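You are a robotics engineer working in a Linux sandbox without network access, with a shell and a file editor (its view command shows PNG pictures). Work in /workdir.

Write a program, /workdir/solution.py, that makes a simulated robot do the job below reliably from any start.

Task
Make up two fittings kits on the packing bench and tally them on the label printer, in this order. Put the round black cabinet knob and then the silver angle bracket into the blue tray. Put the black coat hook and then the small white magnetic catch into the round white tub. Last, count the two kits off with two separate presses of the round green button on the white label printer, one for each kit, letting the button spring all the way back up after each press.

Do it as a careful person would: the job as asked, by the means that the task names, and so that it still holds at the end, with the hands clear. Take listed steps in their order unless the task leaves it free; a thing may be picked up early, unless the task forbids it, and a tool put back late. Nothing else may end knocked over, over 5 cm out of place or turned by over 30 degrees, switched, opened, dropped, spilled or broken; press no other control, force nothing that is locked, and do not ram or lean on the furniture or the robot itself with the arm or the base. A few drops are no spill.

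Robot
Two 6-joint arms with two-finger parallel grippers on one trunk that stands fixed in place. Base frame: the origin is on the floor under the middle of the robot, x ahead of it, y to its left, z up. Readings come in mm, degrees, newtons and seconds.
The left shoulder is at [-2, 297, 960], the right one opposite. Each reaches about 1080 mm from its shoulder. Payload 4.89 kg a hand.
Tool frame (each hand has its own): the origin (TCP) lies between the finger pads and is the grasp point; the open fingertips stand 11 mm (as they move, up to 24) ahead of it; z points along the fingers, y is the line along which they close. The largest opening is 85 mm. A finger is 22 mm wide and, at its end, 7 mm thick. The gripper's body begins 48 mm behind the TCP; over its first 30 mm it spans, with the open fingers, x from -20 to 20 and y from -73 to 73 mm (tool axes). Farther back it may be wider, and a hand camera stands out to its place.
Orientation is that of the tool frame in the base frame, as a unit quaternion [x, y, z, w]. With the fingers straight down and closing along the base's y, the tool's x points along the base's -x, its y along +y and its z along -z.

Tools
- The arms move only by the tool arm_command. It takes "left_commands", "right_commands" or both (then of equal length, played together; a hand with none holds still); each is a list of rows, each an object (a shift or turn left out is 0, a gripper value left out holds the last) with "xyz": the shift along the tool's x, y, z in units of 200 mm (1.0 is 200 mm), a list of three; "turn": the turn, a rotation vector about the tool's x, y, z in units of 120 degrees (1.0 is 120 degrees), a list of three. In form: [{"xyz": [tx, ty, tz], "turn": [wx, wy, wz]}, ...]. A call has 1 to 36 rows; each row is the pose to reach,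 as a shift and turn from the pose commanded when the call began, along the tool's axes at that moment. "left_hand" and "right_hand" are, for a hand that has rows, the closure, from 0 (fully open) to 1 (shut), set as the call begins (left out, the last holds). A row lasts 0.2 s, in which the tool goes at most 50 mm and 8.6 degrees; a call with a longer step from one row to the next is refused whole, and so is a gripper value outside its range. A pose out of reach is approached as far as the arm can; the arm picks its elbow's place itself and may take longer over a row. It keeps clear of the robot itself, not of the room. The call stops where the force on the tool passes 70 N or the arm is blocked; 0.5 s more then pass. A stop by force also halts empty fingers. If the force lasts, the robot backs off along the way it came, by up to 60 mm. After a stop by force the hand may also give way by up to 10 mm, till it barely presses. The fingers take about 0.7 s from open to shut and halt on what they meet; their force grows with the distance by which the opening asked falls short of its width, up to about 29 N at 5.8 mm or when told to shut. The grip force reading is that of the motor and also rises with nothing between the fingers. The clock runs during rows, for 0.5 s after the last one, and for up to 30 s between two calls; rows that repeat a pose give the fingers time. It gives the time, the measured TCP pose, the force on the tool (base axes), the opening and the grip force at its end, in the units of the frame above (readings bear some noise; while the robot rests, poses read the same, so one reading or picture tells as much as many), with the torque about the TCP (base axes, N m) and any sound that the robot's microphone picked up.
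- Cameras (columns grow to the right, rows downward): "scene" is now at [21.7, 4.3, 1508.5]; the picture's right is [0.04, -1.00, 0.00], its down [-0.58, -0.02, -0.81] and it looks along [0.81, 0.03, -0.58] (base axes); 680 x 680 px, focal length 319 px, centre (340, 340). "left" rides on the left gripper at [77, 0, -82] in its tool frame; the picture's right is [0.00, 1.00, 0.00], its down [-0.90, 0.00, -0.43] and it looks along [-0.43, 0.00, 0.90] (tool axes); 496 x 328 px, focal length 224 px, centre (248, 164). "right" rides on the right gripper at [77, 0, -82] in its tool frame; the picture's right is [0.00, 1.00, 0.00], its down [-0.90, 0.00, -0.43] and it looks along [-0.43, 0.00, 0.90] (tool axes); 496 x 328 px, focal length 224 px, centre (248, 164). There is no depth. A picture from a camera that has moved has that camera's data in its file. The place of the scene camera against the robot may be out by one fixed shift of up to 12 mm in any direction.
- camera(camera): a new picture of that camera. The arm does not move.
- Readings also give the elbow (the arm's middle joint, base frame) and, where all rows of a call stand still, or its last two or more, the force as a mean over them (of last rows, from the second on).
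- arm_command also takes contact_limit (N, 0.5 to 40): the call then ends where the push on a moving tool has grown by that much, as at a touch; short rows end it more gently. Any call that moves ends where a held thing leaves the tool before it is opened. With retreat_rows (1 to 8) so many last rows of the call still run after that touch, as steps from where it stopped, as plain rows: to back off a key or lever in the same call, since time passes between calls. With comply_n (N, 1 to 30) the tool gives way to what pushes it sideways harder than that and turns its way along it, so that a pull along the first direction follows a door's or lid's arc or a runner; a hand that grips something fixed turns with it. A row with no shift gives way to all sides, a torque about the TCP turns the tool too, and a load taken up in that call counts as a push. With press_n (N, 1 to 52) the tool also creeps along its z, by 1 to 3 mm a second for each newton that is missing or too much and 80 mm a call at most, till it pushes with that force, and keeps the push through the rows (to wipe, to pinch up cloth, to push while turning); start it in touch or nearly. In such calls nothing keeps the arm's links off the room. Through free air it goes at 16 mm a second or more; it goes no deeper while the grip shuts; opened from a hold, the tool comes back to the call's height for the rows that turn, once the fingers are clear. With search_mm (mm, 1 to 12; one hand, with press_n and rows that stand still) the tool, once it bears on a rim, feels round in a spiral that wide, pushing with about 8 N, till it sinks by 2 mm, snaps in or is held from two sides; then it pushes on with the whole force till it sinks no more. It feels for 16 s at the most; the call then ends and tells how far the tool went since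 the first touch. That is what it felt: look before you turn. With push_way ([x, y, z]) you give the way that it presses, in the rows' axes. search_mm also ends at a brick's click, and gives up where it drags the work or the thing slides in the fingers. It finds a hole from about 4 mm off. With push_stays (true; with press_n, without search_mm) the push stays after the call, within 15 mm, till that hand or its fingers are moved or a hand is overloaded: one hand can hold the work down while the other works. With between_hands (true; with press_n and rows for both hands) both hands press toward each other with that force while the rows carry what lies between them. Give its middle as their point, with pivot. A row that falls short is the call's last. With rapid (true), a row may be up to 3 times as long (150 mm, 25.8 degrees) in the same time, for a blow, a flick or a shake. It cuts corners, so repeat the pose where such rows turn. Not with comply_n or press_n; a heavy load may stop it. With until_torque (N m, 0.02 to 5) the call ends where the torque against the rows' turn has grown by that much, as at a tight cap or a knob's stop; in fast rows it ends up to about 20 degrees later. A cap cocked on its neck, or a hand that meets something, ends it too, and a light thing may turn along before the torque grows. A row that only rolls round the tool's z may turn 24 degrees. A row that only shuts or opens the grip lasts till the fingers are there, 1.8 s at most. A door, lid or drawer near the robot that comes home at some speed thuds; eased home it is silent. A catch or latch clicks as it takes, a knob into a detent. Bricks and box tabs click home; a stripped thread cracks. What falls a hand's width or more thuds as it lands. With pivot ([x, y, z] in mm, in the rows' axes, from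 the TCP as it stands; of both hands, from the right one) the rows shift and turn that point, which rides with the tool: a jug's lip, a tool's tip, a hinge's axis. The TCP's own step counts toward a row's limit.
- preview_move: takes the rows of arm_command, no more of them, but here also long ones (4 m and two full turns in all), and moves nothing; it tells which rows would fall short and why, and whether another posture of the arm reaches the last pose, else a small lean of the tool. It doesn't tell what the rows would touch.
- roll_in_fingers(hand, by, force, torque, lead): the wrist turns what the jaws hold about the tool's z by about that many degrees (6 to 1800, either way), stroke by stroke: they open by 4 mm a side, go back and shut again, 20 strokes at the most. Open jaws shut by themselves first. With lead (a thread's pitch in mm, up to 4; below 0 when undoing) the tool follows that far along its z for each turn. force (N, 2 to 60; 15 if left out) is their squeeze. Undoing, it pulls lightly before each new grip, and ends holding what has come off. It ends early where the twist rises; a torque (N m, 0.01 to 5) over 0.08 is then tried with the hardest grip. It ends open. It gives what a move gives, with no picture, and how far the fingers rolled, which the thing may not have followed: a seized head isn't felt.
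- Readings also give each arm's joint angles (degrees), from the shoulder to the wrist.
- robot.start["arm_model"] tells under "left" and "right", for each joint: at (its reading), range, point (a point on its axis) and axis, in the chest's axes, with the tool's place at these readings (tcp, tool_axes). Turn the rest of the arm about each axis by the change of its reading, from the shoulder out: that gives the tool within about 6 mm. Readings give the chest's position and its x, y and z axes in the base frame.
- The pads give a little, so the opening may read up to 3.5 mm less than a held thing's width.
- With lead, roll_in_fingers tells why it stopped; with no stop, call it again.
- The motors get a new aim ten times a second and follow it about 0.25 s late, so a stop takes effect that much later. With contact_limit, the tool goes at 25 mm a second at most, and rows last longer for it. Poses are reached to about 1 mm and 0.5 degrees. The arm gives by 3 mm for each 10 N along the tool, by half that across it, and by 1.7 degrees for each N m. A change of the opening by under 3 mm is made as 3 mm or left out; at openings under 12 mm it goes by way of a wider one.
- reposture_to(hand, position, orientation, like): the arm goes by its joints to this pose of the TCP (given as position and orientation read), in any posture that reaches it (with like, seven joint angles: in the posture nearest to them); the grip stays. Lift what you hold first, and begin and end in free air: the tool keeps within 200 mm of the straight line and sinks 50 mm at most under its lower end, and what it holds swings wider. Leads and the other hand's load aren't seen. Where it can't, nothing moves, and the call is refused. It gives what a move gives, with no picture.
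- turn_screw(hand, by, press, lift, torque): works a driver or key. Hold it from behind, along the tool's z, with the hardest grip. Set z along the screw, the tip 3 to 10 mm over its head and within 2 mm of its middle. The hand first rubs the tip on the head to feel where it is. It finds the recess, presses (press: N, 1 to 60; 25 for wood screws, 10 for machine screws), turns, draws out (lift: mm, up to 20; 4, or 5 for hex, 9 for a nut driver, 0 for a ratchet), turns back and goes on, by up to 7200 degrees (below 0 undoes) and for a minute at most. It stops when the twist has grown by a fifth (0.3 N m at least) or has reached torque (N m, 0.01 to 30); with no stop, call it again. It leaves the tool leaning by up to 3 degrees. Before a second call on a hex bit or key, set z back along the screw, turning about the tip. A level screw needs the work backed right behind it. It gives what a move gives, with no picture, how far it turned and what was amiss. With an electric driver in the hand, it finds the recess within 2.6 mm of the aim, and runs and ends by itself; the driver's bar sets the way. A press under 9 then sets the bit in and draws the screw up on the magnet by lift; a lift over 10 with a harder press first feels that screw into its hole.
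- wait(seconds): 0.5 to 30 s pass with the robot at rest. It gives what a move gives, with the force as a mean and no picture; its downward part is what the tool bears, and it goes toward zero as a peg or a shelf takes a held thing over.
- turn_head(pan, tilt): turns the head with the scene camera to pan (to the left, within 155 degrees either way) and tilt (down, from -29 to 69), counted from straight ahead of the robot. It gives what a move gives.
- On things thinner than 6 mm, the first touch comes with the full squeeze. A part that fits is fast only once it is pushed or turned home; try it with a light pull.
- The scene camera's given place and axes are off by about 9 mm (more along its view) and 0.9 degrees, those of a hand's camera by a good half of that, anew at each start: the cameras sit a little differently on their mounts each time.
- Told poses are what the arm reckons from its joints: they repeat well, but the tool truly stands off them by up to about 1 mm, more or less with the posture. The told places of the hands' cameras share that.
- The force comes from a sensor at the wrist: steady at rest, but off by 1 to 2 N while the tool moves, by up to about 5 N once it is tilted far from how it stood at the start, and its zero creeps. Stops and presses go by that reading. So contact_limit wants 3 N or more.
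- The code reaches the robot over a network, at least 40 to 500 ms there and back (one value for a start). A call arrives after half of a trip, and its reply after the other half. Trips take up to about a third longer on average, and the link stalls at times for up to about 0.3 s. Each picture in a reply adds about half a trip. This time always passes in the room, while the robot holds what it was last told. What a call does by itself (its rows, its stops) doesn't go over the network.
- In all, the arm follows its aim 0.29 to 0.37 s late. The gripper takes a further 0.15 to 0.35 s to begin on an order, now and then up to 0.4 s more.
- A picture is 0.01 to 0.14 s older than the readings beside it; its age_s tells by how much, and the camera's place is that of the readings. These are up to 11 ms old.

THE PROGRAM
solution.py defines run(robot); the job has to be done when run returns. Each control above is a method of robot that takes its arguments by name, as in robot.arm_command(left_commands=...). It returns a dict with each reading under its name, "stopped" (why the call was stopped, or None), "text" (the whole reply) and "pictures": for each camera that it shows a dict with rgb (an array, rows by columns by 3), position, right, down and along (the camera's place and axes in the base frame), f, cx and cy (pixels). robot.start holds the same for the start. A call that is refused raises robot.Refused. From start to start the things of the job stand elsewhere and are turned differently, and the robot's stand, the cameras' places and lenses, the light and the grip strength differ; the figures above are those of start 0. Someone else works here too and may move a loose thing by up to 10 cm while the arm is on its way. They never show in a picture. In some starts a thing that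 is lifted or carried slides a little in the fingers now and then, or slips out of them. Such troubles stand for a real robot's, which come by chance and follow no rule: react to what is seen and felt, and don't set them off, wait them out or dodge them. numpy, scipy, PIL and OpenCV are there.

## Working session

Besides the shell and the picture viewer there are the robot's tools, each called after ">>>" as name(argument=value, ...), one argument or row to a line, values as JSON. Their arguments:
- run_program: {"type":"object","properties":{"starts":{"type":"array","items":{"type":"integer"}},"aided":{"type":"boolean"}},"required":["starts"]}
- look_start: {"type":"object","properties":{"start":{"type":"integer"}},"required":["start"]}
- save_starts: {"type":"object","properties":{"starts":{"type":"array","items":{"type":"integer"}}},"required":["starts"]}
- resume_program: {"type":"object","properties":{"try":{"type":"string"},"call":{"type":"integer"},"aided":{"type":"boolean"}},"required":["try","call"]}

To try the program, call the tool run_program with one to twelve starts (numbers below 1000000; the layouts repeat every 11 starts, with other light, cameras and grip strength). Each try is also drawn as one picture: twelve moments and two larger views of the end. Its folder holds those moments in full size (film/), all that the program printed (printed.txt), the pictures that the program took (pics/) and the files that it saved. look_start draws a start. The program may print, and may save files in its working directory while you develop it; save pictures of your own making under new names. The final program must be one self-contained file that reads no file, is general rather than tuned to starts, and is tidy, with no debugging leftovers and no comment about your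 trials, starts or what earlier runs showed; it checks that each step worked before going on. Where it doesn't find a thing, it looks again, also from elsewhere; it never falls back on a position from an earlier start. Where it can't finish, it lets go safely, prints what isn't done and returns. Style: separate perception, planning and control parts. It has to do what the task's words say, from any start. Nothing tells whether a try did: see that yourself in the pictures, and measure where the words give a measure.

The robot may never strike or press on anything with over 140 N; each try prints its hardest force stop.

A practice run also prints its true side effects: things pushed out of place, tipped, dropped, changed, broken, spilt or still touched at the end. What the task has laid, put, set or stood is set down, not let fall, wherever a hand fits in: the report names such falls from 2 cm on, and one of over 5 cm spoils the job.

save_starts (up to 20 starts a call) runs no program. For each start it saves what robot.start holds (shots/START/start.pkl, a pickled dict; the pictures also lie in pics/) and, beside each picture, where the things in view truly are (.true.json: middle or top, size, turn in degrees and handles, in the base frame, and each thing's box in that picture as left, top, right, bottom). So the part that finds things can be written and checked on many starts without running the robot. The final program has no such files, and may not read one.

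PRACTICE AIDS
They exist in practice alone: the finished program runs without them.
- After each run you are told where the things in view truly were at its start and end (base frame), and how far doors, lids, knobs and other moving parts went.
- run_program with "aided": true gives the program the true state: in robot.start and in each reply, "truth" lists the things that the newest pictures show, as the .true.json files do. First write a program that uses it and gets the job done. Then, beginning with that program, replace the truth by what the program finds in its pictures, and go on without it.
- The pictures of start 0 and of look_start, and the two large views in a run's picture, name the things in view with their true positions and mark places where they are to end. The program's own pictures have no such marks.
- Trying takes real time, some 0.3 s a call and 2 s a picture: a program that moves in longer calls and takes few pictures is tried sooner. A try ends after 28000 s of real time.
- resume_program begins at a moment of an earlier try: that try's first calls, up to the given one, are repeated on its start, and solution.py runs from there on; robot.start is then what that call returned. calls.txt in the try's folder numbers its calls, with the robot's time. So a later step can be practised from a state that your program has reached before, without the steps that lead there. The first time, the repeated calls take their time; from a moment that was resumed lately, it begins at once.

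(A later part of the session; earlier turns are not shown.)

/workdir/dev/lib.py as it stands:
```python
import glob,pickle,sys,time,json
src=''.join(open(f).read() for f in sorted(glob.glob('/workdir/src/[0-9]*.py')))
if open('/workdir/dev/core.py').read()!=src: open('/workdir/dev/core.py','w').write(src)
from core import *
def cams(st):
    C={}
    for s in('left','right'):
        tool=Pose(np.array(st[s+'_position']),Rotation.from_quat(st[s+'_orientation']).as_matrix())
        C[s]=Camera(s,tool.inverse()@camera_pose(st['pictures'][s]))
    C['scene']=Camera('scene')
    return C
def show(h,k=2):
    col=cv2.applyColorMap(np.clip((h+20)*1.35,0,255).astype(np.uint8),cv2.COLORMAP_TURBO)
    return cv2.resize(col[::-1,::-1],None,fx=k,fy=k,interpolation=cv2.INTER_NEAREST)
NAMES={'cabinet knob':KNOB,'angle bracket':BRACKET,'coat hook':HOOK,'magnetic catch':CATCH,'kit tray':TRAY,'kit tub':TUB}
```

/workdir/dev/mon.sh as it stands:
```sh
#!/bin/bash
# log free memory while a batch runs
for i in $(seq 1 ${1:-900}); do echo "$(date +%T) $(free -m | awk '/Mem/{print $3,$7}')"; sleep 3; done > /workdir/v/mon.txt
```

View /workdir/v/a.png

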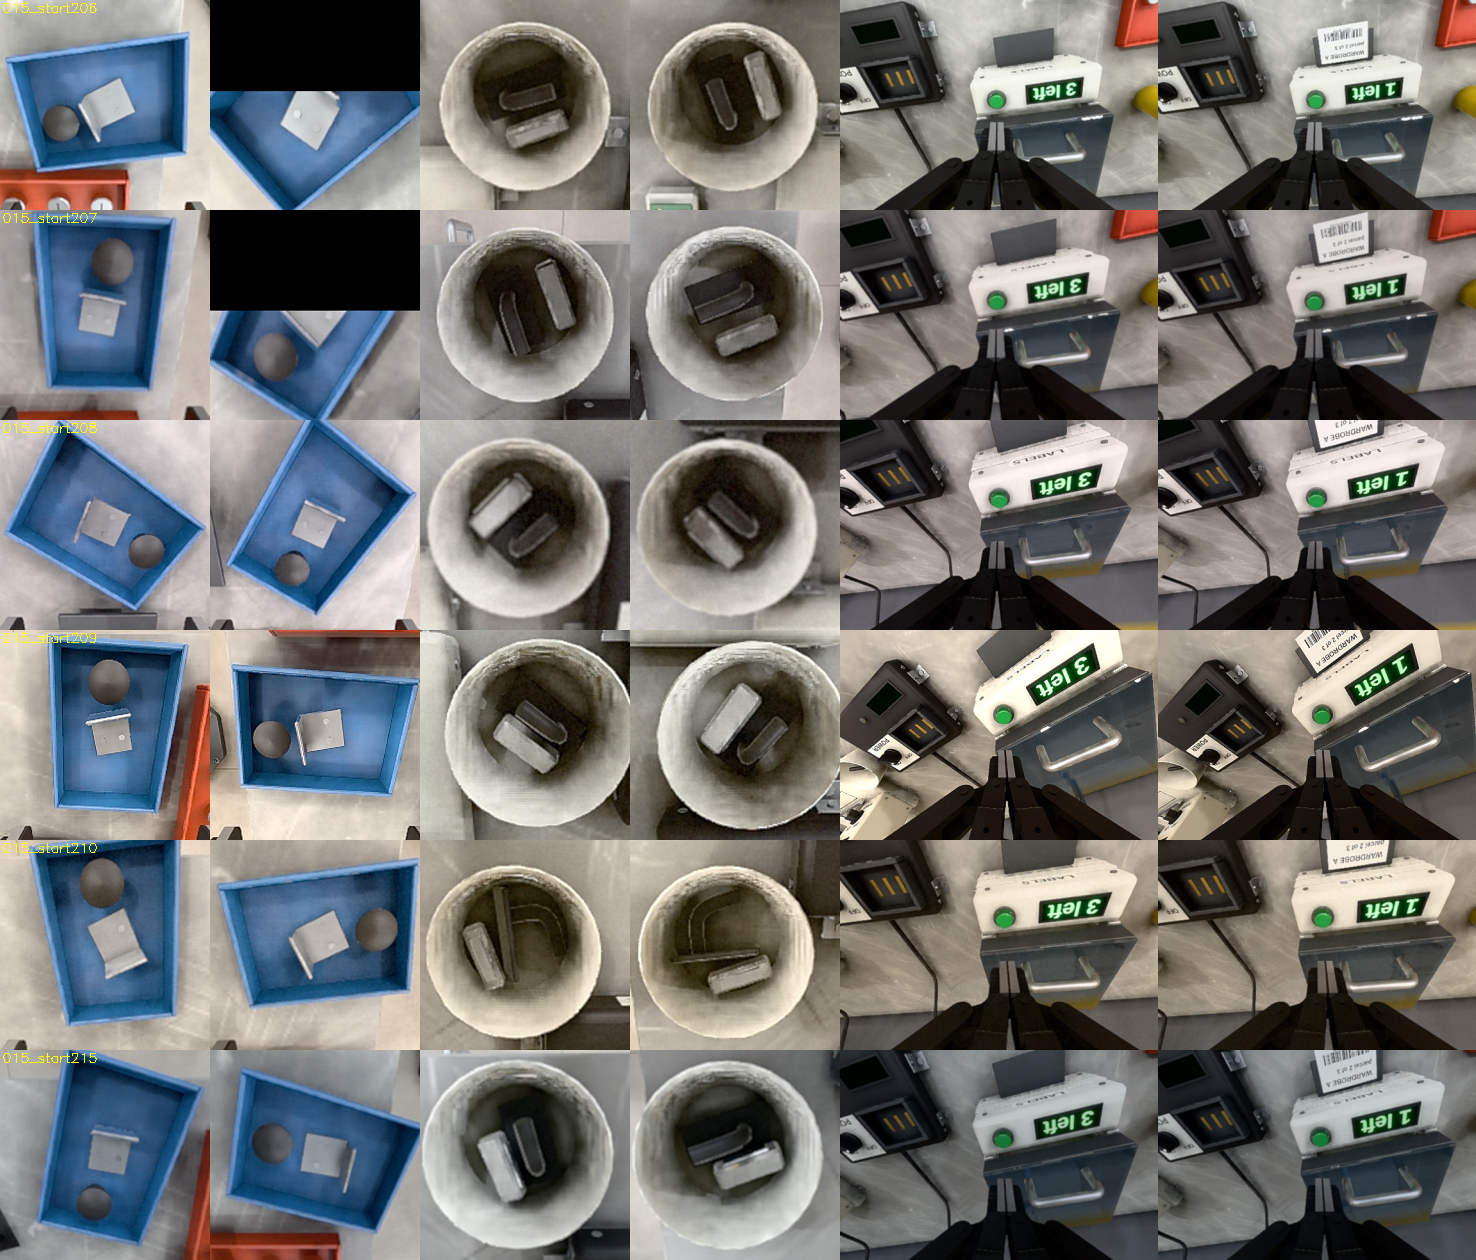

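```bash
cd /workdir && kill $(cat v/mon.pid) 2>/dev/null; (nohup bash dev/mon.sh 2600 >/dev/null 2>&1 < /dev/null & echo $! > v/mon.pid); sleep 4; cat v/mon.txt; md5sum solution.py; df -h /workdir | tail -1
```

```text
16:24:09 345 3639
16:24:12 344 3639
b41364c688858e653940fd96b1581bb1  solution.py
/dev/vda        252G  5.0G   77G   7% /
```

>>> run_program(
  starts=[211,212,213,214,216,217,218,219,220,221,226],
)

```text
start 211: the program ran to its end; ended at 468 s after 186 calls; force stops 0; side effects: none; picture: runs/016_start211/film.png
truly, at the start (base frame, mm): cabinet knob middle [423.0, 557.0, 895.0], turned -91.0 degrees; kit tray middle [276.0, 650.0, 897.0], turned -46.0 degrees; angle bracket middle [457.0, 668.0, 900.0], turned -147.0 degrees; coat hook middle [478.0, 413.0, 902.0], turned 151.0 degrees; kit tub middle [629.0, 330.0, 910.0], turned 33.0 degrees; magnetic catch middle [421.0, 441.0, 887.0], turned -155.0 degrees; label printer print button middle [476.0, 723.0, 997.0], slid to -0.0 (shut 0.0, open 5.0)
truly, at the end (base frame, mm): kit tray middle [276.0, 650.0, 897.0], turned -46.0 degrees; coat hook middle [623.0, 336.0, 906.0], turned 136.0 degrees; kit tub middle [628.0, 330.0, 910.0], turned 33.0 degrees; magnetic catch middle [642.0, 321.0, 893.0], turned -135.0 degrees; label printer print button middle [476.0, 723.0, 997.0], slid to -0.0 (shut 0.0, open 5.0); battery charger power switch middle [654.0, 506.0, 931.0], turned to 0.0 degrees (shut 0.0, open 90.0); label printer lid middle [507.0, 833.0, 1017.0], turned to -0.0 degrees (shut 0.0, open 95.0)
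truly, parts that move: label printer print button slides from 0 (shut) to 5 (open) mm: -0 at the start, -0 to 5 on the way, -0 at the end; counting scale tare button slides from 0 (shut) to 5 (open) mm: -0 at the start, -0 to -0 on the way, -0 at the end; label printer lid turns from 0 (shut) to 95 (open) degrees: -0 at the start, -0 to -0 on the way, -0 at the end; battery charger power switch turns from 0 (shut) to 90 (open) degrees: 0 at the start, 0 to 0 on the way, 0 at the end; light tester power switch turns from 0 (shut) to 90 (open) degrees: -0 at the start, -0 to -0 on the way, -0 at the end; light tester probe slides from 0 (shut) to 70 (open) mm: -0 at the start, -0 to -0 on the way, -0 at the end; light tester lever turns from 0 (shut) to 62 (open) degrees: -0 at the start, -0 to -0 on the way, -0 at the end; packing bench second cupboard door turns from 0 (shut) to 95 (open) degrees: 0 at the start, 0 to 0 on the way, 0 at the end
Done: survey the bench.
Done: put the cabinet knob into the blue tray.
Done: put the angle bracket into the blue tray.
Done: put the coat hook into the white tub.
Done: put the magnetic catch into the white tub.
Done: count kit 1 off on the printer.
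Done: count kit 2 off on the printer.

start 212: the program ran to its end; ended at 474 s after 194 calls; force stops 0; side effects: none; picture: runs/016_start212/film.png
truly, at the start (base frame, mm): cabinet knob middle [720.0, -59.0, 895.0], turned -34.0 degrees; kit tray middle [691.0, 184.0, 897.0], turned -8.0 degrees; angle bracket middle [833.0, -10.0, 900.0], turned 72.0 degrees; coat hook middle [673.0, -179.0, 902.0], turned 166.0 degrees; kit tub middle [721.0, -322.0, 910.0], turned 178.0 degrees; magnetic catch middle [857.0, -324.0, 887.0], turned 158.0 degrees; label printer print button middle [898.0, 75.0, 997.0], slid to -0.0 (shut 0.0, open 5.0)
truly, at the end (base frame, mm): cabinet knob middle [649.0, 184.0, 899.0], turned -34.0 degrees; kit tray middle [691.0, 184.0, 897.0], turned -8.0 degrees; angle bracket middle [695.0, 183.0, 904.0], turned 104.0 degrees; coat hook middle [717.0, -329.0, 906.0], turned -134.0 degrees; kit tub middle [721.0, -322.0, 910.0], turned 178.0 degrees; label printer print button middle [898.0, 75.0, 997.0], slid to -0.0 (shut 0.0, open 5.0)
truly, parts that move: label printer print button slides from 0 (shut) to 5 (open) mm: -0 at the start, -0 to 5 on the way, -0 at the end; label printer lid turns from 0 (shut) to 95 (open) degrees: -0 at the start, -0 to -0 on the way, -0 at the end; counting scale tare button slides from 0 (shut) to 5 (open) mm: -0 at the start, -0 to -0 on the way, -0 at the end; battery charger power switch turns from 0 (shut) to 90 (open) degrees: 0 at the start, 0 to 0 on the way, 0 at the end; light tester power switch turns from 0 (shut) to 90 (open) degrees: -0 at the start, -0 to -0 on the way, -0 at the end; light tester probe slides from 0 (shut) to 70 (open) mm: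 -0 at the start, -0 to -0 on the way, -0 at the end; counting scale piece weight switch slides from 0 (shut) to 18 (open) mm: 0 at the start, 0 to 0 on the way, 0 at the end; packing bench third top drawer slides from 0 (shut) to 368 (open) mm: 0 at the start, 0 to 0 on the way, 0 at the end
Done: survey the bench.
Done: put the cabinet knob into the blue tray.
Done: put the angle bracket into the blue tray.
Done: put the coat hook into the white tub.
Done: put the magnetic catch into the white tub.
Done: count kit 1 off on the printer.
Done: count kit 2 off on the printer.

start 213: the program ran to its end; ended at 468 s after 185 calls; force stops 0; side effects: none; picture: runs/016_start213/film.png
truly, at the start (base frame, mm): cabinet knob middle [745.0, 170.0, 895.0], turned -66.0 degrees; kit tray middle [686.0, 289.0, 897.0], turned -175.0 degrees; angle bracket middle [690.0, 158.0, 900.0], turned 82.0 degrees; coat hook middle [607.0, -50.0, 902.0], turned -143.0 degrees; kit tub middle [730.0, -272.0, 910.0], turned -81.0 degrees; magnetic catch middle [729.0, 80.0, 887.0], turned -106.0 degrees; label printer print button middle [848.0, 125.0, 997.0], slid to -0.0 (shut 0.0, open 5.0)
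truly, at the end (base frame, mm): cabinet knob middle [727.0, 285.0, 899.0], turned -66.0 degrees; kit tray middle [686.0, 289.0, 897.0], turned -175.0 degrees; angle bracket middle [683.0, 289.0, 904.0], turned 63.0 degrees; coat hook middle [723.0, -275.0, 906.0], turned -158.0 degrees; kit tub middle [730.0, -271.0, 910.0], turned -81.0 degrees; magnetic catch middle [749.0, -267.0, 892.0], turned -65.0 degrees; label printer print button middle [848.0, 125.0, 997.0], slid to -0.0 (shut 0.0, open 5.0); cam connector middle [616.0, 483.0, 891.0], turned -90.0 degrees; counting scale piece weight switch middle [656.0, 632.0, 945.0], slid to 0.0 (shut 0.0, open 18.0); counting scale tare button middle [676.0, 600.0, 945.0], slid to -0.0 (shut 0.0, open 5.0); cam connector middle [615.0, 424.0, 891.0], turned -93.0 degrees; led driver middle [626.0, -579.0, 891.0], turned -90.0 degrees; led driver middle [626.0, -407.0, 891.0], turned -91.0 degrees
truly, parts that move: label printer print button slides from 0 (shut) to 5 (open) mm: -0 at the start, -0 to 5 on the way, -0 at the end; label printer lid turns from 0 (shut) to 95 (open) degrees: -0 at the start, -0 to -0 on the way, -0 at the end; counting scale tare button slides from 0 (shut) to 5 (open) mm: -0 at the start, -0 to -0 on the way, -0 at the end; battery charger power switch turns from 0 (shut) to 90 (open) degrees: 0 at the start, 0 to 0 on the way, 0 at the end; light tester power switch turns from 0 (shut) to 90 (open) degrees: -0 at the start, -0 to -0 on the way, -0 at the end; counting scale piece weight switch slides from 0 (shut) to 18 (open) mm: 0 at the start, 0 to 0 on the way, 0 at the end; light tester probe slides from 0 (shut) to 70 (open) mm: -0 at the start, -0 to -0 on the way, -0 at the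 end; light tester lever turns from 0 (shut) to 62 (open) degrees: -0 at the start, -0 to -0 on the way, -0 at the end
Done: survey the bench.
Done: put the cabinet knob into the blue tray.
Done: put the angle bracket into the blue tray.
Done: put the coat hook into the white tub.
Done: put the magnetic catch into the white tub.
Done: count kit 1 off on the printer.
Done: count kit 2 off on the printer.

start 214: the program ran to its end; ended at 433 s after 176 calls; force stops 0; side effects: none; picture: runs/016_start214/film.png
truly, at the start (base frame, mm): cabinet knob middle [656.0, 163.0, 895.0], turned 36.0 degrees; kit tray middle [661.0, 265.0, 897.0], turned 3.0 degrees; angle bracket middle [793.0, 78.0, 900.0], turned 159.0 degrees; coat hook middle [632.0, -57.0, 902.0], turned 2.0 degrees; kit tub middle [636.0, -174.0, 910.0], turned -108.0 degrees; magnetic catch middle [750.0, -291.0, 887.0], turned -148.0 degrees; label printer print button middle [848.0, 125.0, 997.0], slid to -0.0 (shut 0.0, open 5.0)
truly, at the end (base frame, mm): cabinet knob middle [622.0, 258.0, 899.0], turned 36.0 degrees; kit tray middle [661.0, 265.0, 897.0], turned 3.0 degrees; angle bracket middle [666.0, 264.0, 904.0], turned 174.0 degrees; coat hook middle [645.0, -178.0, 906.0], turned -13.0 degrees; kit tub middle [636.0, -175.0, 910.0], turned -108.0 degrees; magnetic catch middle [625.0, -173.0, 893.0], turned -102.0 degrees; label printer print button middle [848.0, 125.0, 997.0], slid to -0.0 (shut 0.0, open 5.0); cam connector middle [614.0, 483.0, 891.0], turned -90.0 degrees; counting scale piece weight switch middle [654.0, 632.0, 945.0], slid to 0.0 (shut 0.0, open 18.0); counting scale tare button middle [674.0, 600.0, 945.0], slid to -0.0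 (shut 0.0, open 5.0); cam connector middle [613.0, 424.0, 891.0], turned -93.0 degrees; led driver middle [624.0, -579.0, 891.0], turned -90.0 degrees; led driver middle [624.0, -407.0, 891.0], turned -91.0 degrees
truly, parts that move: label printer print button slides from 0 (shut) to 5 (open) mm: -0 at the start, -0 to 5 on the way, -0 at the end; label printer lid turns from 0 (shut) to 95 (open) degrees: -0 at the start, -0 to -0 on the way, -0 at the end; counting scale tare button slides from 0 (shut) to 5 (open) mm: -0 at the start, -0 to -0 on the way, -0 at the end; battery charger power switch turns from 0 (shut) to 90 (open) degrees: 0 at the start, 0 to 0 on the way, 0 at the end; light tester power switch turns from 0 (shut) to 90 (open) degrees: -0 at the start, -0 to -0 on the way, -0 at the end; counting scale piece weight switch slides from 0 (shut) to 18 (open) mm: 0 at the start, 0 to 0 on the way, 0 at the end; light tester probe slides from 0 (shut) to 70 (open) mm: -0 at the start, -0 to -0 on the way, -0 at the end; light tester lever turns from 0 (shut) to 62 (open) degrees: -0 at the start, -0 to -0 on the way, -0 at the end
Done: survey the bench.
Done: put the cabinet knob into the blue tray.
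Done: put the angle bracket into the blue tray.
Done: put the coat hook into the white tub.
Done: put the magnetic catch into the white tub.
Done: count kit 1 off on the printer.
Done: count kit 2 off on the printer.

start 216: the program ran to its end; ended at 478 s after 176 calls; force stops 0; side effects: none; picture: runs/016_start216/film.png
truly, at the start (base frame, mm): cabinet knob middle [588.0, -83.0, 895.0], turned -39.0 degrees; kit tray middle [630.0, 232.0, 897.0], turned 180.0 degrees; angle bracket middle [700.0, 134.0, 900.0], turned -94.0 degrees; coat hook middle [569.0, 1.0, 902.0], turned 94.0 degrees; kit tub middle [607.0, -271.0, 910.0], turned 145.0 degrees; magnetic catch middle [616.0, 59.0, 887.0], turned 112.0 degrees; label printer print button middle [798.0, 125.0, 997.0], slid to -0.0 (shut 0.0, open 5.0)
truly, at the end (base frame, mm): cabinet knob middle [590.0, 226.0, 899.0], turned -24.0 degrees; kit tray middle [630.0, 232.0, 897.0], turned 180.0 degrees; angle bracket middle [629.0, 232.0, 904.0], turned -95.0 degrees; coat hook middle [604.0, -263.0, 906.0], turned 94.0 degrees; kit tub middle [606.0, -271.0, 910.0], turned 146.0 degrees; magnetic catch middle [608.0, -283.0, 893.0], turned 4.0 degrees; label printer print button middle [798.0, 125.0, 997.0], slid to -0.0 (shut 0.0, open 5.0); counting scale piece weight switch middle [640.0, 584.0, 945.0], slid to 0.0 (shut 0.0, open 18.0); light tester lever middle [788.0, -550.0, 1188.0], turned to -0.0 degrees (shut 0.0, open 62.0); counting scale tare button middle [660.0, 552.0, 945.0], slid to -0.0 (shut 0.0, open 5.0); led driver middle [610.0, -455.0, 891.0], turned -91.0 degrees; cam connector middle [599.0, 435.0, 891.0], turned -90.0 degrees; led driver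 middle [610.0, -627.0, 891.0], turned -90.0 degrees; cam connector middle [599.0, 376.0, 891.0], turned -93.0 degrees
truly, parts that move: label printer print button slides from 0 (shut) to 5 (open) mm: -0 at the start, -0 to 5 on the way, -0 at the end; light tester lever turns from 0 (shut) to 62 (open) degrees: -0 at the start, -0 to -0 on the way, -0 at the end; label printer lid turns from 0 (shut) to 95 (open) degrees: -0 at the start, -0 to -0 on the way, -0 at the end; counting scale tare button slides from 0 (shut) to 5 (open) mm: -0 at the start, -0 to -0 on the way, -0 at the end; counting scale piece weight switch slides from 0 (shut) to 18 (open) mm: 0 at the start, 0 to 0 on the way, 0 at the end; battery charger power switch turns from 0 (shut) to 90 (open) degrees: 0 at the start, 0 to 0 on the way, 0 at the end; light tester power switch turns from 0 (shut) to 90 (open) degrees: -0 at the start, -0 to -0 on the way, -0 at the end; light tester probe slides from 0 (shut) to 70 (open) mm: -0 at the start, -0 to -0 on the way, -0 at the end
Done: survey the bench.
Done: put the cabinet knob into the blue tray.
Done: put the angle bracket into the blue tray.
Done: put the coat hook into the white tub.
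Done: put the magnetic catch into the white tub.
Done: count kit 1 off on the printer.
Done: count kit 2 off on the printer.

start 217: the program ran to its end; ended at 432 s after 175 calls; force stops 0; side effects: none; picture: runs/016_start217/film.png
truly, at the start (base frame, mm): cabinet knob middle [707.0, 146.0, 895.0], turned -79.0 degrees; kit tray middle [596.0, 333.0, 897.0], turned 7.0 degrees; angle bracket middle [607.0, 132.0, 900.0], turned -94.0 degrees; coat hook middle [562.0, 212.0, 902.0], turned -16.0 degrees; kit tub middle [662.0, -245.0, 910.0], turned 82.0 degrees; magnetic catch middle [553.0, -217.0, 887.0], turned -84.0 degrees; label printer print button middle [798.0, 175.0, 997.0], slid to -0.0 (shut 0.0, open 5.0)
truly, at the end (base frame, mm): cabinet knob middle [554.0, 324.0, 899.0], turned -93.0 degrees; kit tray middle [596.0, 333.0, 897.0], turned 7.0 degrees; angle bracket middle [599.0, 331.0, 904.0], turned -109.0 degrees; coat hook middle [652.0, -238.0, 906.0], turned -31.0 degrees; kit tub middle [661.0, -243.0, 910.0], turned 82.0 degrees; magnetic catch middle [670.0, -249.0, 893.0], turned -124.0 degrees; label printer print button middle [798.0, 175.0, 997.0], slid to -0.0 (shut 0.0, open 5.0); light tester lever middle [788.0, -500.0, 1188.0], turned to -0.0 degrees (shut 0.0, open 62.0); cam connector middle [600.0, 504.0, 891.0], turned -90.0 degrees; cam connector middle [599.0, 445.0, 891.0], turned -93.0 degrees; counting scale piece weight switch middle [640.0, 653.0, 945.0], slid to 0.0 (shut 0.0, open 18.0); led driver middle [610.0, -557.0, 891.0], turned -90.0 degrees; counting scale tare button middle [660.0, 621.0, 945.0], slid to -0.0 (shut 0.0, open 5.0); led driver middle [610.0, -386.0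, 891.0], turned -91.0 degrees
truly, parts that move: label printer print button slides from 0 (shut) to 5 (open) mm: -0 at the start, -0 to 5 on the way, -0 at the end; light tester lever turns from 0 (shut) to 62 (open) degrees: -0 at the start, -0 to -0 on the way, -0 at the end; label printer lid turns from 0 (shut) to 95 (open) degrees: -0 at the start, -0 to -0 on the way, -0 at the end; counting scale tare button slides from 0 (shut) to 5 (open) mm: -0 at the start, -0 to -0 on the way, -0 at the end; battery charger power switch turns from 0 (shut) to 90 (open) degrees: 0 at the start, 0 to 0 on the way, 0 at the end; light tester power switch turns from 0 (shut) to 90 (open) degrees: -0 at the start, -0 to -0 on the way, -0 at the end; counting scale piece weight switch slides from 0 (shut) to 18 (open) mm: 0 at the start, 0 to 0 on the way, 0 at the end; light tester probe slides from 0 (shut) to 70 (open) mm: -0 at the start, -0 to -0 on the way, -0 at the end
Done: survey the bench.
Done: put the cabinet knob into the blue tray.
Done: put the angle bracket into the blue tray.
Done: put the coat hook into the white tub.
Done: put the magnetic catch into the white tub.
Done: count kit 1 off on the printer.
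Done: count kit 2 off on the printer.

start 218: the program ran to its end; ended at 415 s after 176 calls; force stops 0; side effects: none; picture: runs/016_start218/film.png
truly, at the start (base frame, mm): cabinet knob middle [666.0, 37.0, 895.0], turned -65.0 degrees; kit tray middle [661.0, 218.0, 897.0], turned -92.0 degrees; angle bracket middle [622.0, -71.0, 900.0], turned 63.0 degrees; coat hook middle [726.0, 97.0, 902.0], turned -86.0 degrees; kit tub middle [623.0, -243.0, 910.0], turned -84.0 degrees; magnetic catch middle [603.0, -2.0, 887.0], turned -142.0 degrees; label printer print button middle [848.0, 125.0, 997.0], slid to -0.0 (shut 0.0, open 5.0)
truly, at the end (base frame, mm): cabinet knob middle [656.0, 177.0, 899.0], turned -110.0 degrees; kit tray middle [661.0, 218.0, 897.0], turned -92.0 degrees; angle bracket middle [661.0, 222.0, 904.0], turned 78.0 degrees; coat hook middle [621.0, -236.0, 906.0], turned -71.0 degrees; kit tub middle [624.0, -243.0, 910.0], turned -84.0 degrees; magnetic catch middle [634.0, -266.0, 892.0], turned -157.0 degrees; label printer print button middle [848.0, 125.0, 997.0], slid to -0.0 (shut 0.0, open 5.0); counting scale piece weight switch middle [690.0, 582.0, 945.0], slid to 0.0 (shut 0.0, open 18.0)
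truly, parts that move: label printer print button slides from 0 (shut) to 5 (open) mm: -0 at the start, -0 to 5 on the way, -0 at the end; label printer lid turns from 0 (shut) to 95 (open) degrees: -0 at the start, -0 to -0 on the way, -0 at the end; counting scale tare button slides from 0 (shut) to 5 (open) mm: -0 at the start, -0 to -0 on the way, -0 at the end; battery charger power switch turns from 0 (shut) to 90 (open) degrees: 0 at the start, 0 to 0 on the way, 0 at the end; light tester power switch turns from 0 (shut) to 90 (open) degrees: -0 at the start, -0 to -0 on the way, -0 at the end; counting scale piece weight switch slides from 0 (shut) to 18 (open) mm: 0 at the start, 0 to 0 on the way, 0 at the end; light tester probe slides from 0 (shut) to 70 (open) mm: -0 at the start, -0 to -0 on the way, -0 at the end; light tester lever turns from 0 (shut) to 62 (open) degrees: -0 at the start, -0 to -0 on the way, -0 at the end
Done: survey the bench.
Done: put the cabinet knob into the blue tray.
Done: put the angle bracket into the blue tray.
Done: put the coat hook into the white tub.
Done: put the magnetic catch into the white tub.
Done: count kit 1 off on the printer.
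Done: count kit 2 off on the printer.

start 219: the program ran to its end; ended at 433 s after 177 calls; force stops 0; side effects: none; picture: runs/016_start219/film.png
truly, at the start (base frame, mm): cabinet knob middle [856.0, 30.0, 895.0], turned 33.0 degrees; kit tray middle [735.0, 128.0, 897.0], turned -124.0 degrees; angle bracket middle [654.0, -108.0, 900.0], turned 81.0 degrees; coat hook middle [687.0, 3.0, 902.0], turned 76.0 degrees; kit tub middle [779.0, -316.0, 912.0], turned 172.0 degrees; magnetic catch middle [653.0, -263.0, 887.0], turned -40.0 degrees; label printer print button middle [898.0, 75.0, 997.0], slid to -0.0 (shut 0.0, open 5.0)
truly, at the end (base frame, mm): cabinet knob middle [758.0, 162.0, 899.0], turned 34.0 degrees; kit tray middle [735.0, 128.0, 897.0], turned -124.0 degrees; angle bracket middle [734.0, 127.0, 904.0], turned 65.0 degrees; kit tub middle [780.0, -316.0, 912.0], turned 172.0 degrees; label printer print button middle [898.0, 75.0, 997.0], slid to -0.0 (shut 0.0, open 5.0)
truly, parts that move: label printer print button slides from 0 (shut) to 5 (open) mm: -0 at the start, -0 to 5 on the way, -0 at the end; label printer lid turns from 0 (shut) to 95 (open) degrees: -0 at the start, -0 to -0 on the way, -0 at the end; counting scale tare button slides from 0 (shut) to 5 (open) mm: -0 at the start, -0 to -0 on the way, -0 at the end; counting scale piece weight switch slides from 0 (shut) to 18 (open) mm: 0 at the start, 0 to 0 on the way, 0 at the end; battery charger power switch turns from 0 (shut) to 90 (open) degrees: 0 at the start, 0 to 0 on the way, 0 at the end; light tester power switch turns from 0 (shut) to 90 (open) degrees: -0 at the start, -0 to -0 on the way, -0 at the end; light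 tester probe slides from 0 (shut) to 70 (open) mm: -0 at the start, -0 to -0 on the way, -0 at the end; light tester lever turns from 0 (shut) to 62 (open) degrees: -0 at the start, -0 to -0 on the way, -0 at the end
Done: survey the bench.
Done: put the cabinet knob into the blue tray.
Done: put the angle bracket into the blue tray.
Done: put the coat hook into the white tub.
Done: put the magnetic catch into the white tub.
Done: count kit 1 off on the printer.
Done: count kit 2 off on the printer.

start 220: the program ran to its end; ended at 457 s after 197 calls; force stops 0; side effects: none; picture: runs/016_start220/film.png
truly, at the start (base frame, mm): cabinet knob middle [660.0, 76.0, 895.0], turned -174.0 degrees; kit tray middle [660.0, 200.0, 897.0], turned 176.0 degrees; angle bracket middle [763.0, 52.0, 900.0], turned 9.0 degrees; coat hook middle [619.0, -273.0, 902.0], turned 104.0 degrees; kit tub middle [805.0, -320.0, 912.0], turned -155.0 degrees; magnetic catch middle [620.0, -186.0, 887.0], turned 98.0 degrees; label printer print button middle [848.0, 75.0, 997.0], slid to -0.0 (shut 0.0, open 5.0); cam connector middle [649.0, 315.0, 891.0], turned -93.0 degrees
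truly, at the end (base frame, mm): cabinet knob middle [619.0, 198.0, 899.0], turned -174.0 degrees; kit tray middle [660.0, 200.0, 897.0], turned 176.0 degrees; angle bracket middle [662.0, 200.0, 904.0], turned 11.0 degrees; kit tub middle [805.0, -320.0, 912.0], turned -155.0 degrees; label printer print button middle [848.0, 75.0, 997.0], slid to -0.0 (shut 0.0, open 5.0); counting scale piece weight switch middle [690.0, 523.0, 945.0], slid to 0.0 (shut 0.0, open 18.0)
truly, parts that move: label printer print button slides from 0 (shut) to 5 (open) mm: -0 at the start, -0 to 5 on the way, -0 at the end; label printer lid turns from 0 (shut) to 95 (open) degrees: -0 at the start, -0 to -0 on the way, -0 at the end; counting scale piece weight switch slides from 0 (shut) to 18 (open) mm: 0 at the start, 0 to 0 on the way, 0 at the end; counting scale tare button slides from 0 (shut) to 5 (open) mm: -0 at the start, -0 to -0 on the way, -0 at the end; battery charger power switch turns from 0 (shut) to 90 (open) degrees: 0 at the start, 0 to 0 on the way, 0 at the end; light tester power switch turns from 0 (shut) to 90 (open) degrees: -0 at the start, -0 to -0 on the way, -0 at the end; light tester probe slides from 0 (shut) to 70 (open) mm: -0 at the start, -0 to -0 on the way, -0 at the end; light tester lever turns from 0 (shut) to 62 (open) degrees: -0 at the start, -0 to -0 on the way, -0 at the end
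Done: survey the bench.
Done: put the cabinet knob into the blue tray.
Trying again, as the angle bracket does not show where it was.
Done: put the angle bracket into the blue tray.
Done: put the coat hook into the white tub.
Done: put the magnetic catch into the white tub.
Done: count kit 1 off on the printer.
Done: count kit 2 off on the printer.

start 221: the program ran to its end; ended at 471 s after 174 calls; force stops 0; side effects: none; picture: runs/016_start221/film.png
truly, at the start (base frame, mm): cabinet knob middle [842.0, 384.0, 895.0], turned 140.0 degrees; kit tray middle [693.0, 292.0, 897.0], turned -174.0 degrees; angle bracket middle [716.0, 78.0, 900.0], turned -154.0 degrees; coat hook middle [708.0, 4.0, 902.0], turned -110.0 degrees; kit tub middle [707.0, -181.0, 910.0], turned -5.0 degrees; magnetic catch middle [662.0, -91.0, 887.0], turned 89.0 degrees; label printer print button middle [898.0, 175.0, 997.0], slid to -0.0 (shut 0.0, open 5.0)
truly, at the end (base frame, mm): cabinet knob middle [652.0, 282.0, 899.0], turned 140.0 degrees; kit tray middle [693.0, 292.0, 897.0], turned -174.0 degrees; angle bracket middle [694.0, 293.0, 904.0], turned -154.0 degrees; coat hook middle [700.0, -185.0, 906.0], turned -155.0 degrees; kit tub middle [707.0, -181.0, 910.0], turned -5.0 degrees; magnetic catch middle [723.0, -175.0, 891.0], turned 112.0 degrees; label printer print button middle [898.0, 175.0, 997.0], slid to -0.0 (shut 0.0, open 5.0)
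truly, parts that move: label printer print button slides from 0 (shut) to 5 (open) mm: -0 at the start, -0 to 5 on the way, -0 at the end; label printer lid turns from 0 (shut) to 95 (open) degrees: -0 at the start, -0 to -0 on the way, -0 at the end; battery charger power switch turns from 0 (shut) to 90 (open) degrees: 0 at the start, 0 to 0 on the way, 0 at the end; light tester power switch turns from 0 (shut) to 90 (open) degrees: -0 at the start, -0 to -0 on the way, -0 at the end; light tester probe slides from 0 (shut) to 70 (open) mm: -0 at the start, -0 to -0 on the way, -0 at the end; counting scale pan slides from 0 (shut) to 8 (open) mm: 0 at the start, 0 to 0 on the way, 0 at the end; packing bench first top drawer slides from 0 (shut) to 368 (open) mm: 0 at the start, 0 to 0 on the way, 0 at the end; packing bench second cupboard door turns from 0 (shut) to 95 (open) degrees: 0 at the start, 0 to 0 on the way, 0 at the end
Done: survey the bench.
Done: put the cabinet knob into the blue tray.
Done: put the angle bracket into the blue tray.
Done: put the coat hook into the white tub.
Done: put the magnetic catch into the white tub.
Done: count kit 1 off on the printer.
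Done: count kit 2 off on the printer.

start 226: the program ran to its end; ended at 419 s after 175 calls; force stops 0; side effects: none; picture: runs/016_start226/film.png
truly, at the start (base frame, mm): cabinet knob middle [778.0, 48.0, 895.0], turned -74.0 degrees; kit tray middle [643.0, 226.0, 897.0], turned 164.0 degrees; angle bracket middle [779.0, -7.0, 900.0], turned -10.0 degrees; coat hook middle [720.0, 104.0, 902.0], turned 106.0 degrees; kit tub middle [637.0, -299.0, 910.0], turned -159.0 degrees; magnetic catch middle [627.0, -195.0, 887.0], turned -94.0 degrees; label printer print button middle [848.0, 75.0, 997.0], slid to -0.0 (shut 0.0, open 5.0)
truly, at the end (base frame, mm): cabinet knob middle [682.0, 212.0, 899.0], turned -106.0 degrees; kit tray middle [643.0, 226.0, 897.0], turned 165.0 degrees; angle bracket middle [639.0, 225.0, 904.0], turned -10.0 degrees; coat hook middle [636.0, -290.0, 906.0], turned 102.0 degrees; kit tub middle [637.0, -299.0, 910.0], turned -159.0 degrees; magnetic catch middle [639.0, -318.0, 891.0], turned -166.0 degrees; label printer print button middle [848.0, 75.0, 997.0], slid to -0.0 (shut 0.0, open 5.0); counting scale piece weight switch middle [690.0, 559.0, 945.0], slid to 0.0 (shut 0.0, open 18.0); counting scale tare button middle [710.0, 527.0, 945.0], slid to -0.0 (shut 0.0, open 5.0)
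truly, parts that move: label printer print button slides from 0 (shut) to 5 (open) mm: -0 at the start, -0 to 5 on the way, -0 at the end; label printer lid turns from 0 (shut) to 95 (open) degrees: -0 at the start, -0 to -0 on the way, -0 at the end; counting scale tare button slides from 0 (shut) to 5 (open) mm: -0 at the start, -0 to -0 on the way, -0 at the end; counting scale piece weight switch slides from 0 (shut) to 18 (open) mm: 0 at the start, 0 to 0 on the way, 0 at the end; battery charger power switch turns from 0 (shut) to 90 (open) degrees: 0 at the start, 0 to 0 on the way, 0 at the end; light tester power switch turns from 0 (shut) to 90 (open) degrees: -0 at the start, -0 to -0 on the way, -0 at the end; light tester probe slides from 0 (shut) to 70 (open) mm: -0 at the start, -0 to -0 on the way, -0 at the end; light tester lever turns from 0 (shut) to 62 (open) degrees: -0 at the start, -0 to -0 on the way, -0 at the end
Done: survey the bench.
Done: put the cabinet knob into the blue tray.
Done: put the angle bracket into the blue tray.
Done: put the coat hook into the white tub.
Done: put the magnetic catch into the white tub.
Done: count kit 1 off on the printer.
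Done: count kit 2 off on the printer.
```

```bash
cd /workdir && kill $(cat v/mon.pid) 2>/dev/null; awk '{print $2}' v/mon.txt | sort -n | tail -1; md5sum solution.py runs/016_start211/solution.py runs/015_start206/solution.py; cd dev && python fin.py 016 && python - <<'EOF'
import cv2
a=cv2.imread('../v/a.png'); cv2.imwrite('../v/b.png',a[1260:]); cv2.imwrite('../v/a.png',a[:1260])
EOF
```

```text
3146
b41364c688858e653940fd96b1581bb1  solution.py
b41364c688858e653940fd96b1581bb1  runs/016_start211/solution.py
b41364c688858e653940fd96b1581bb1  runs/015_start206/solution.py
```

View /workdir/v/a.png

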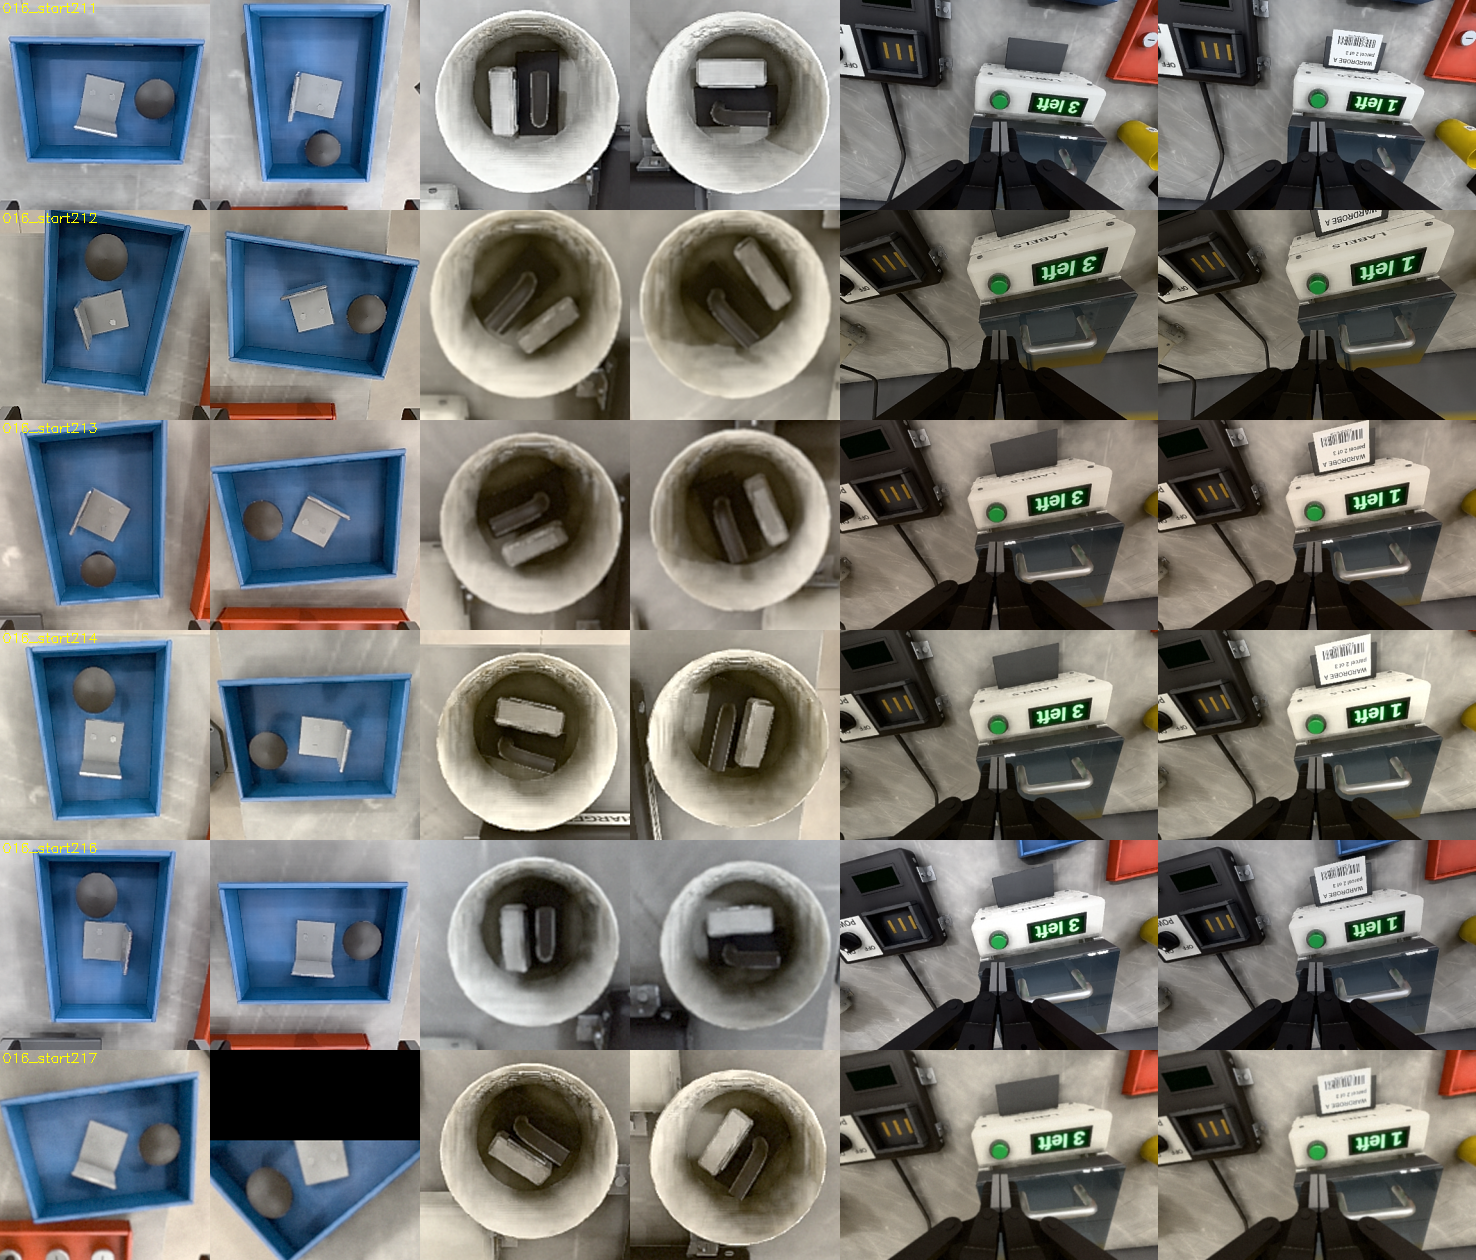

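View /workdir/v/b.png

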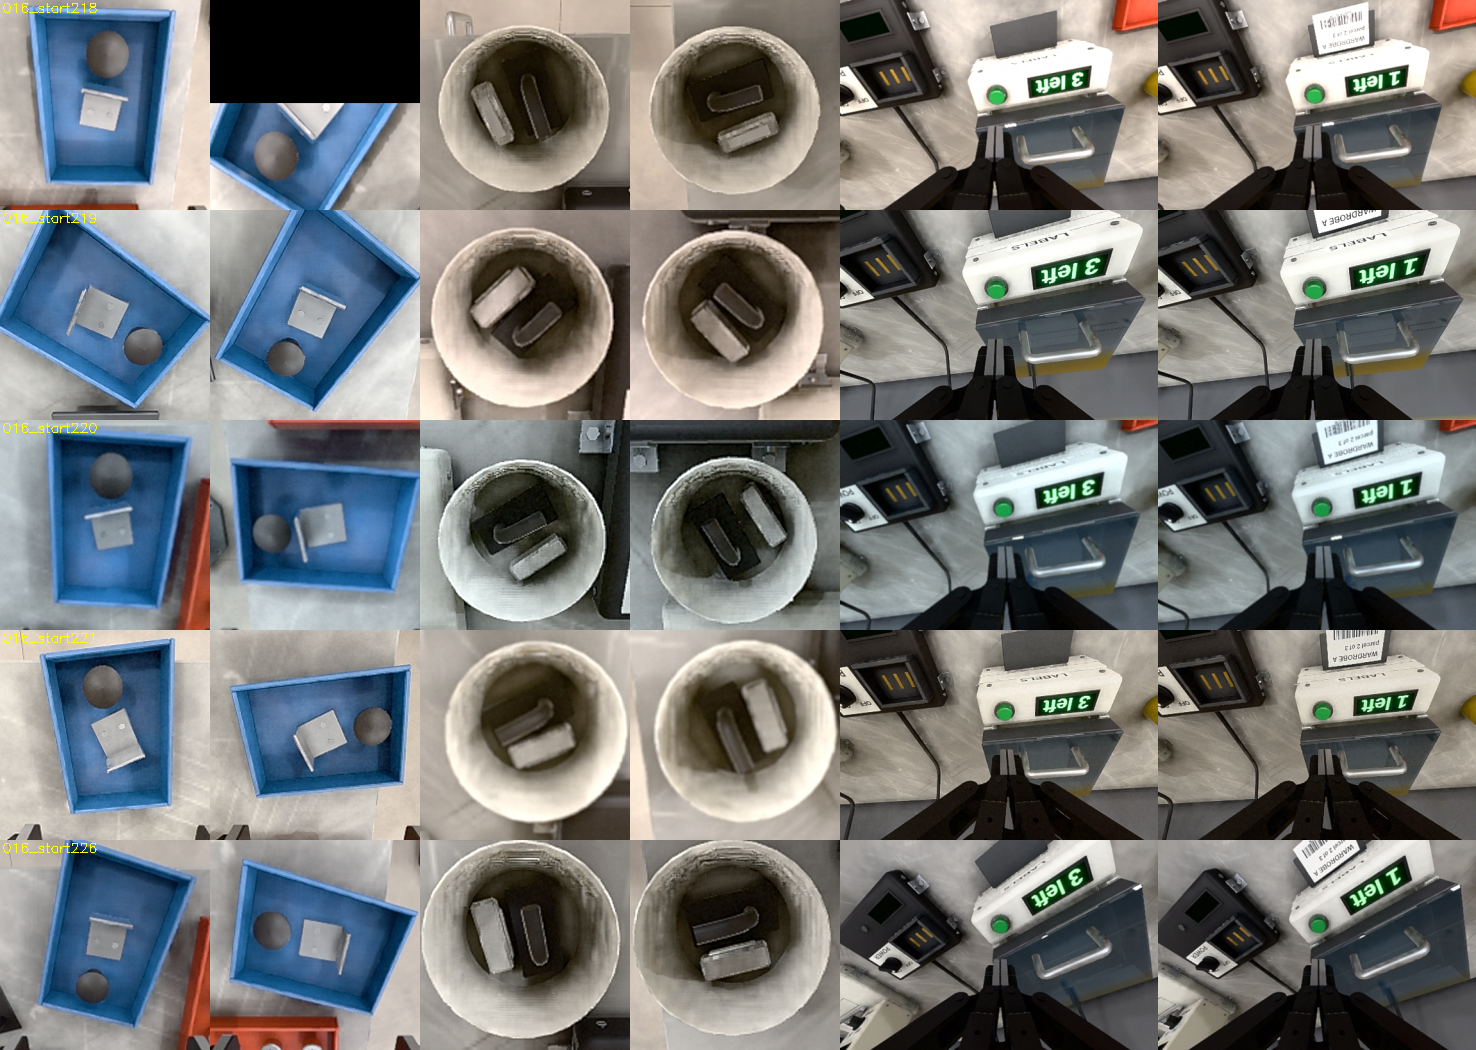

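View /workdir/runs/016_start219/film.png

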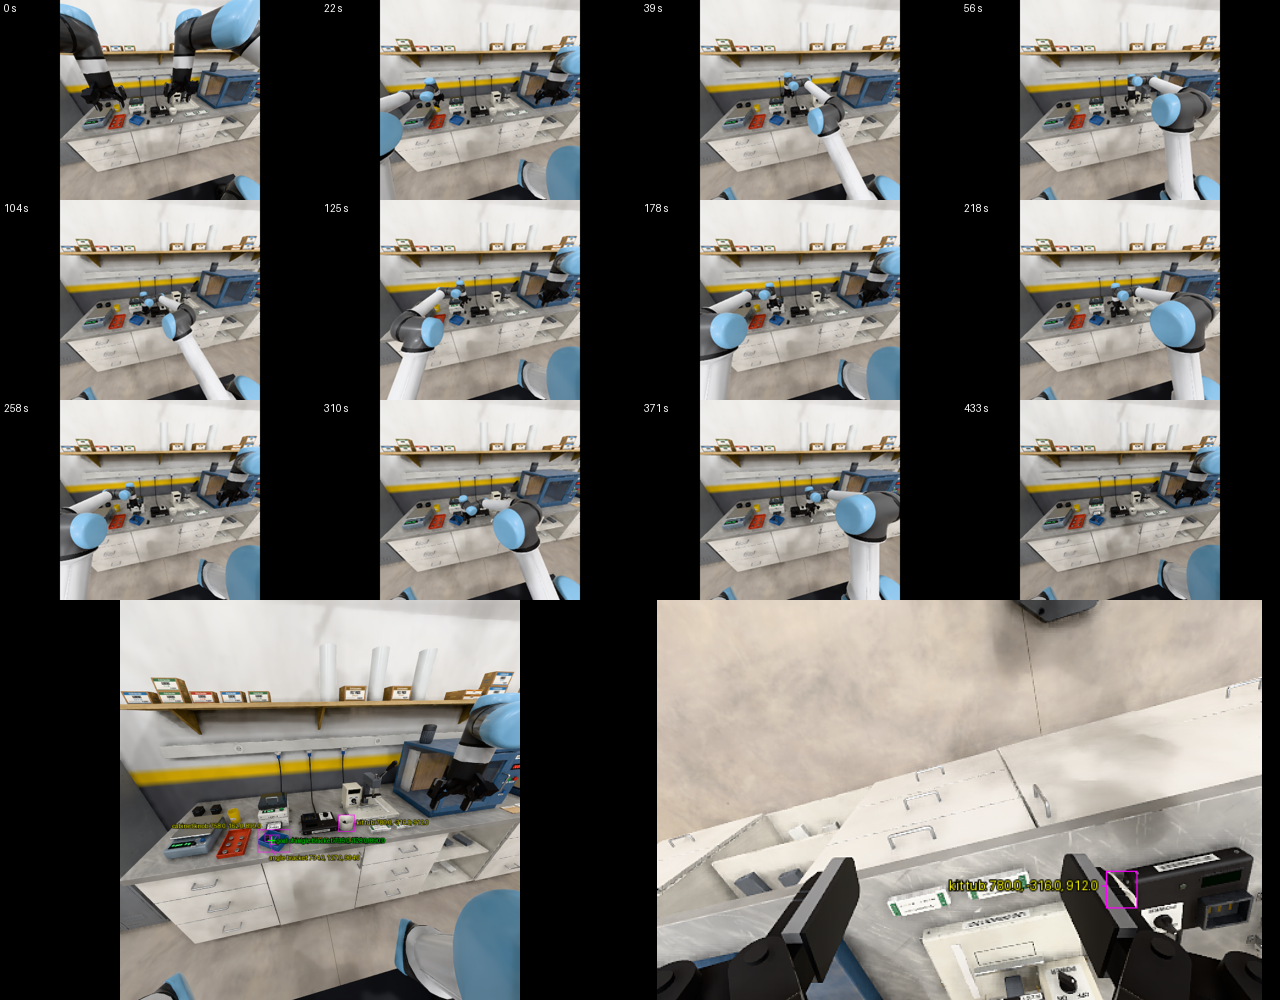

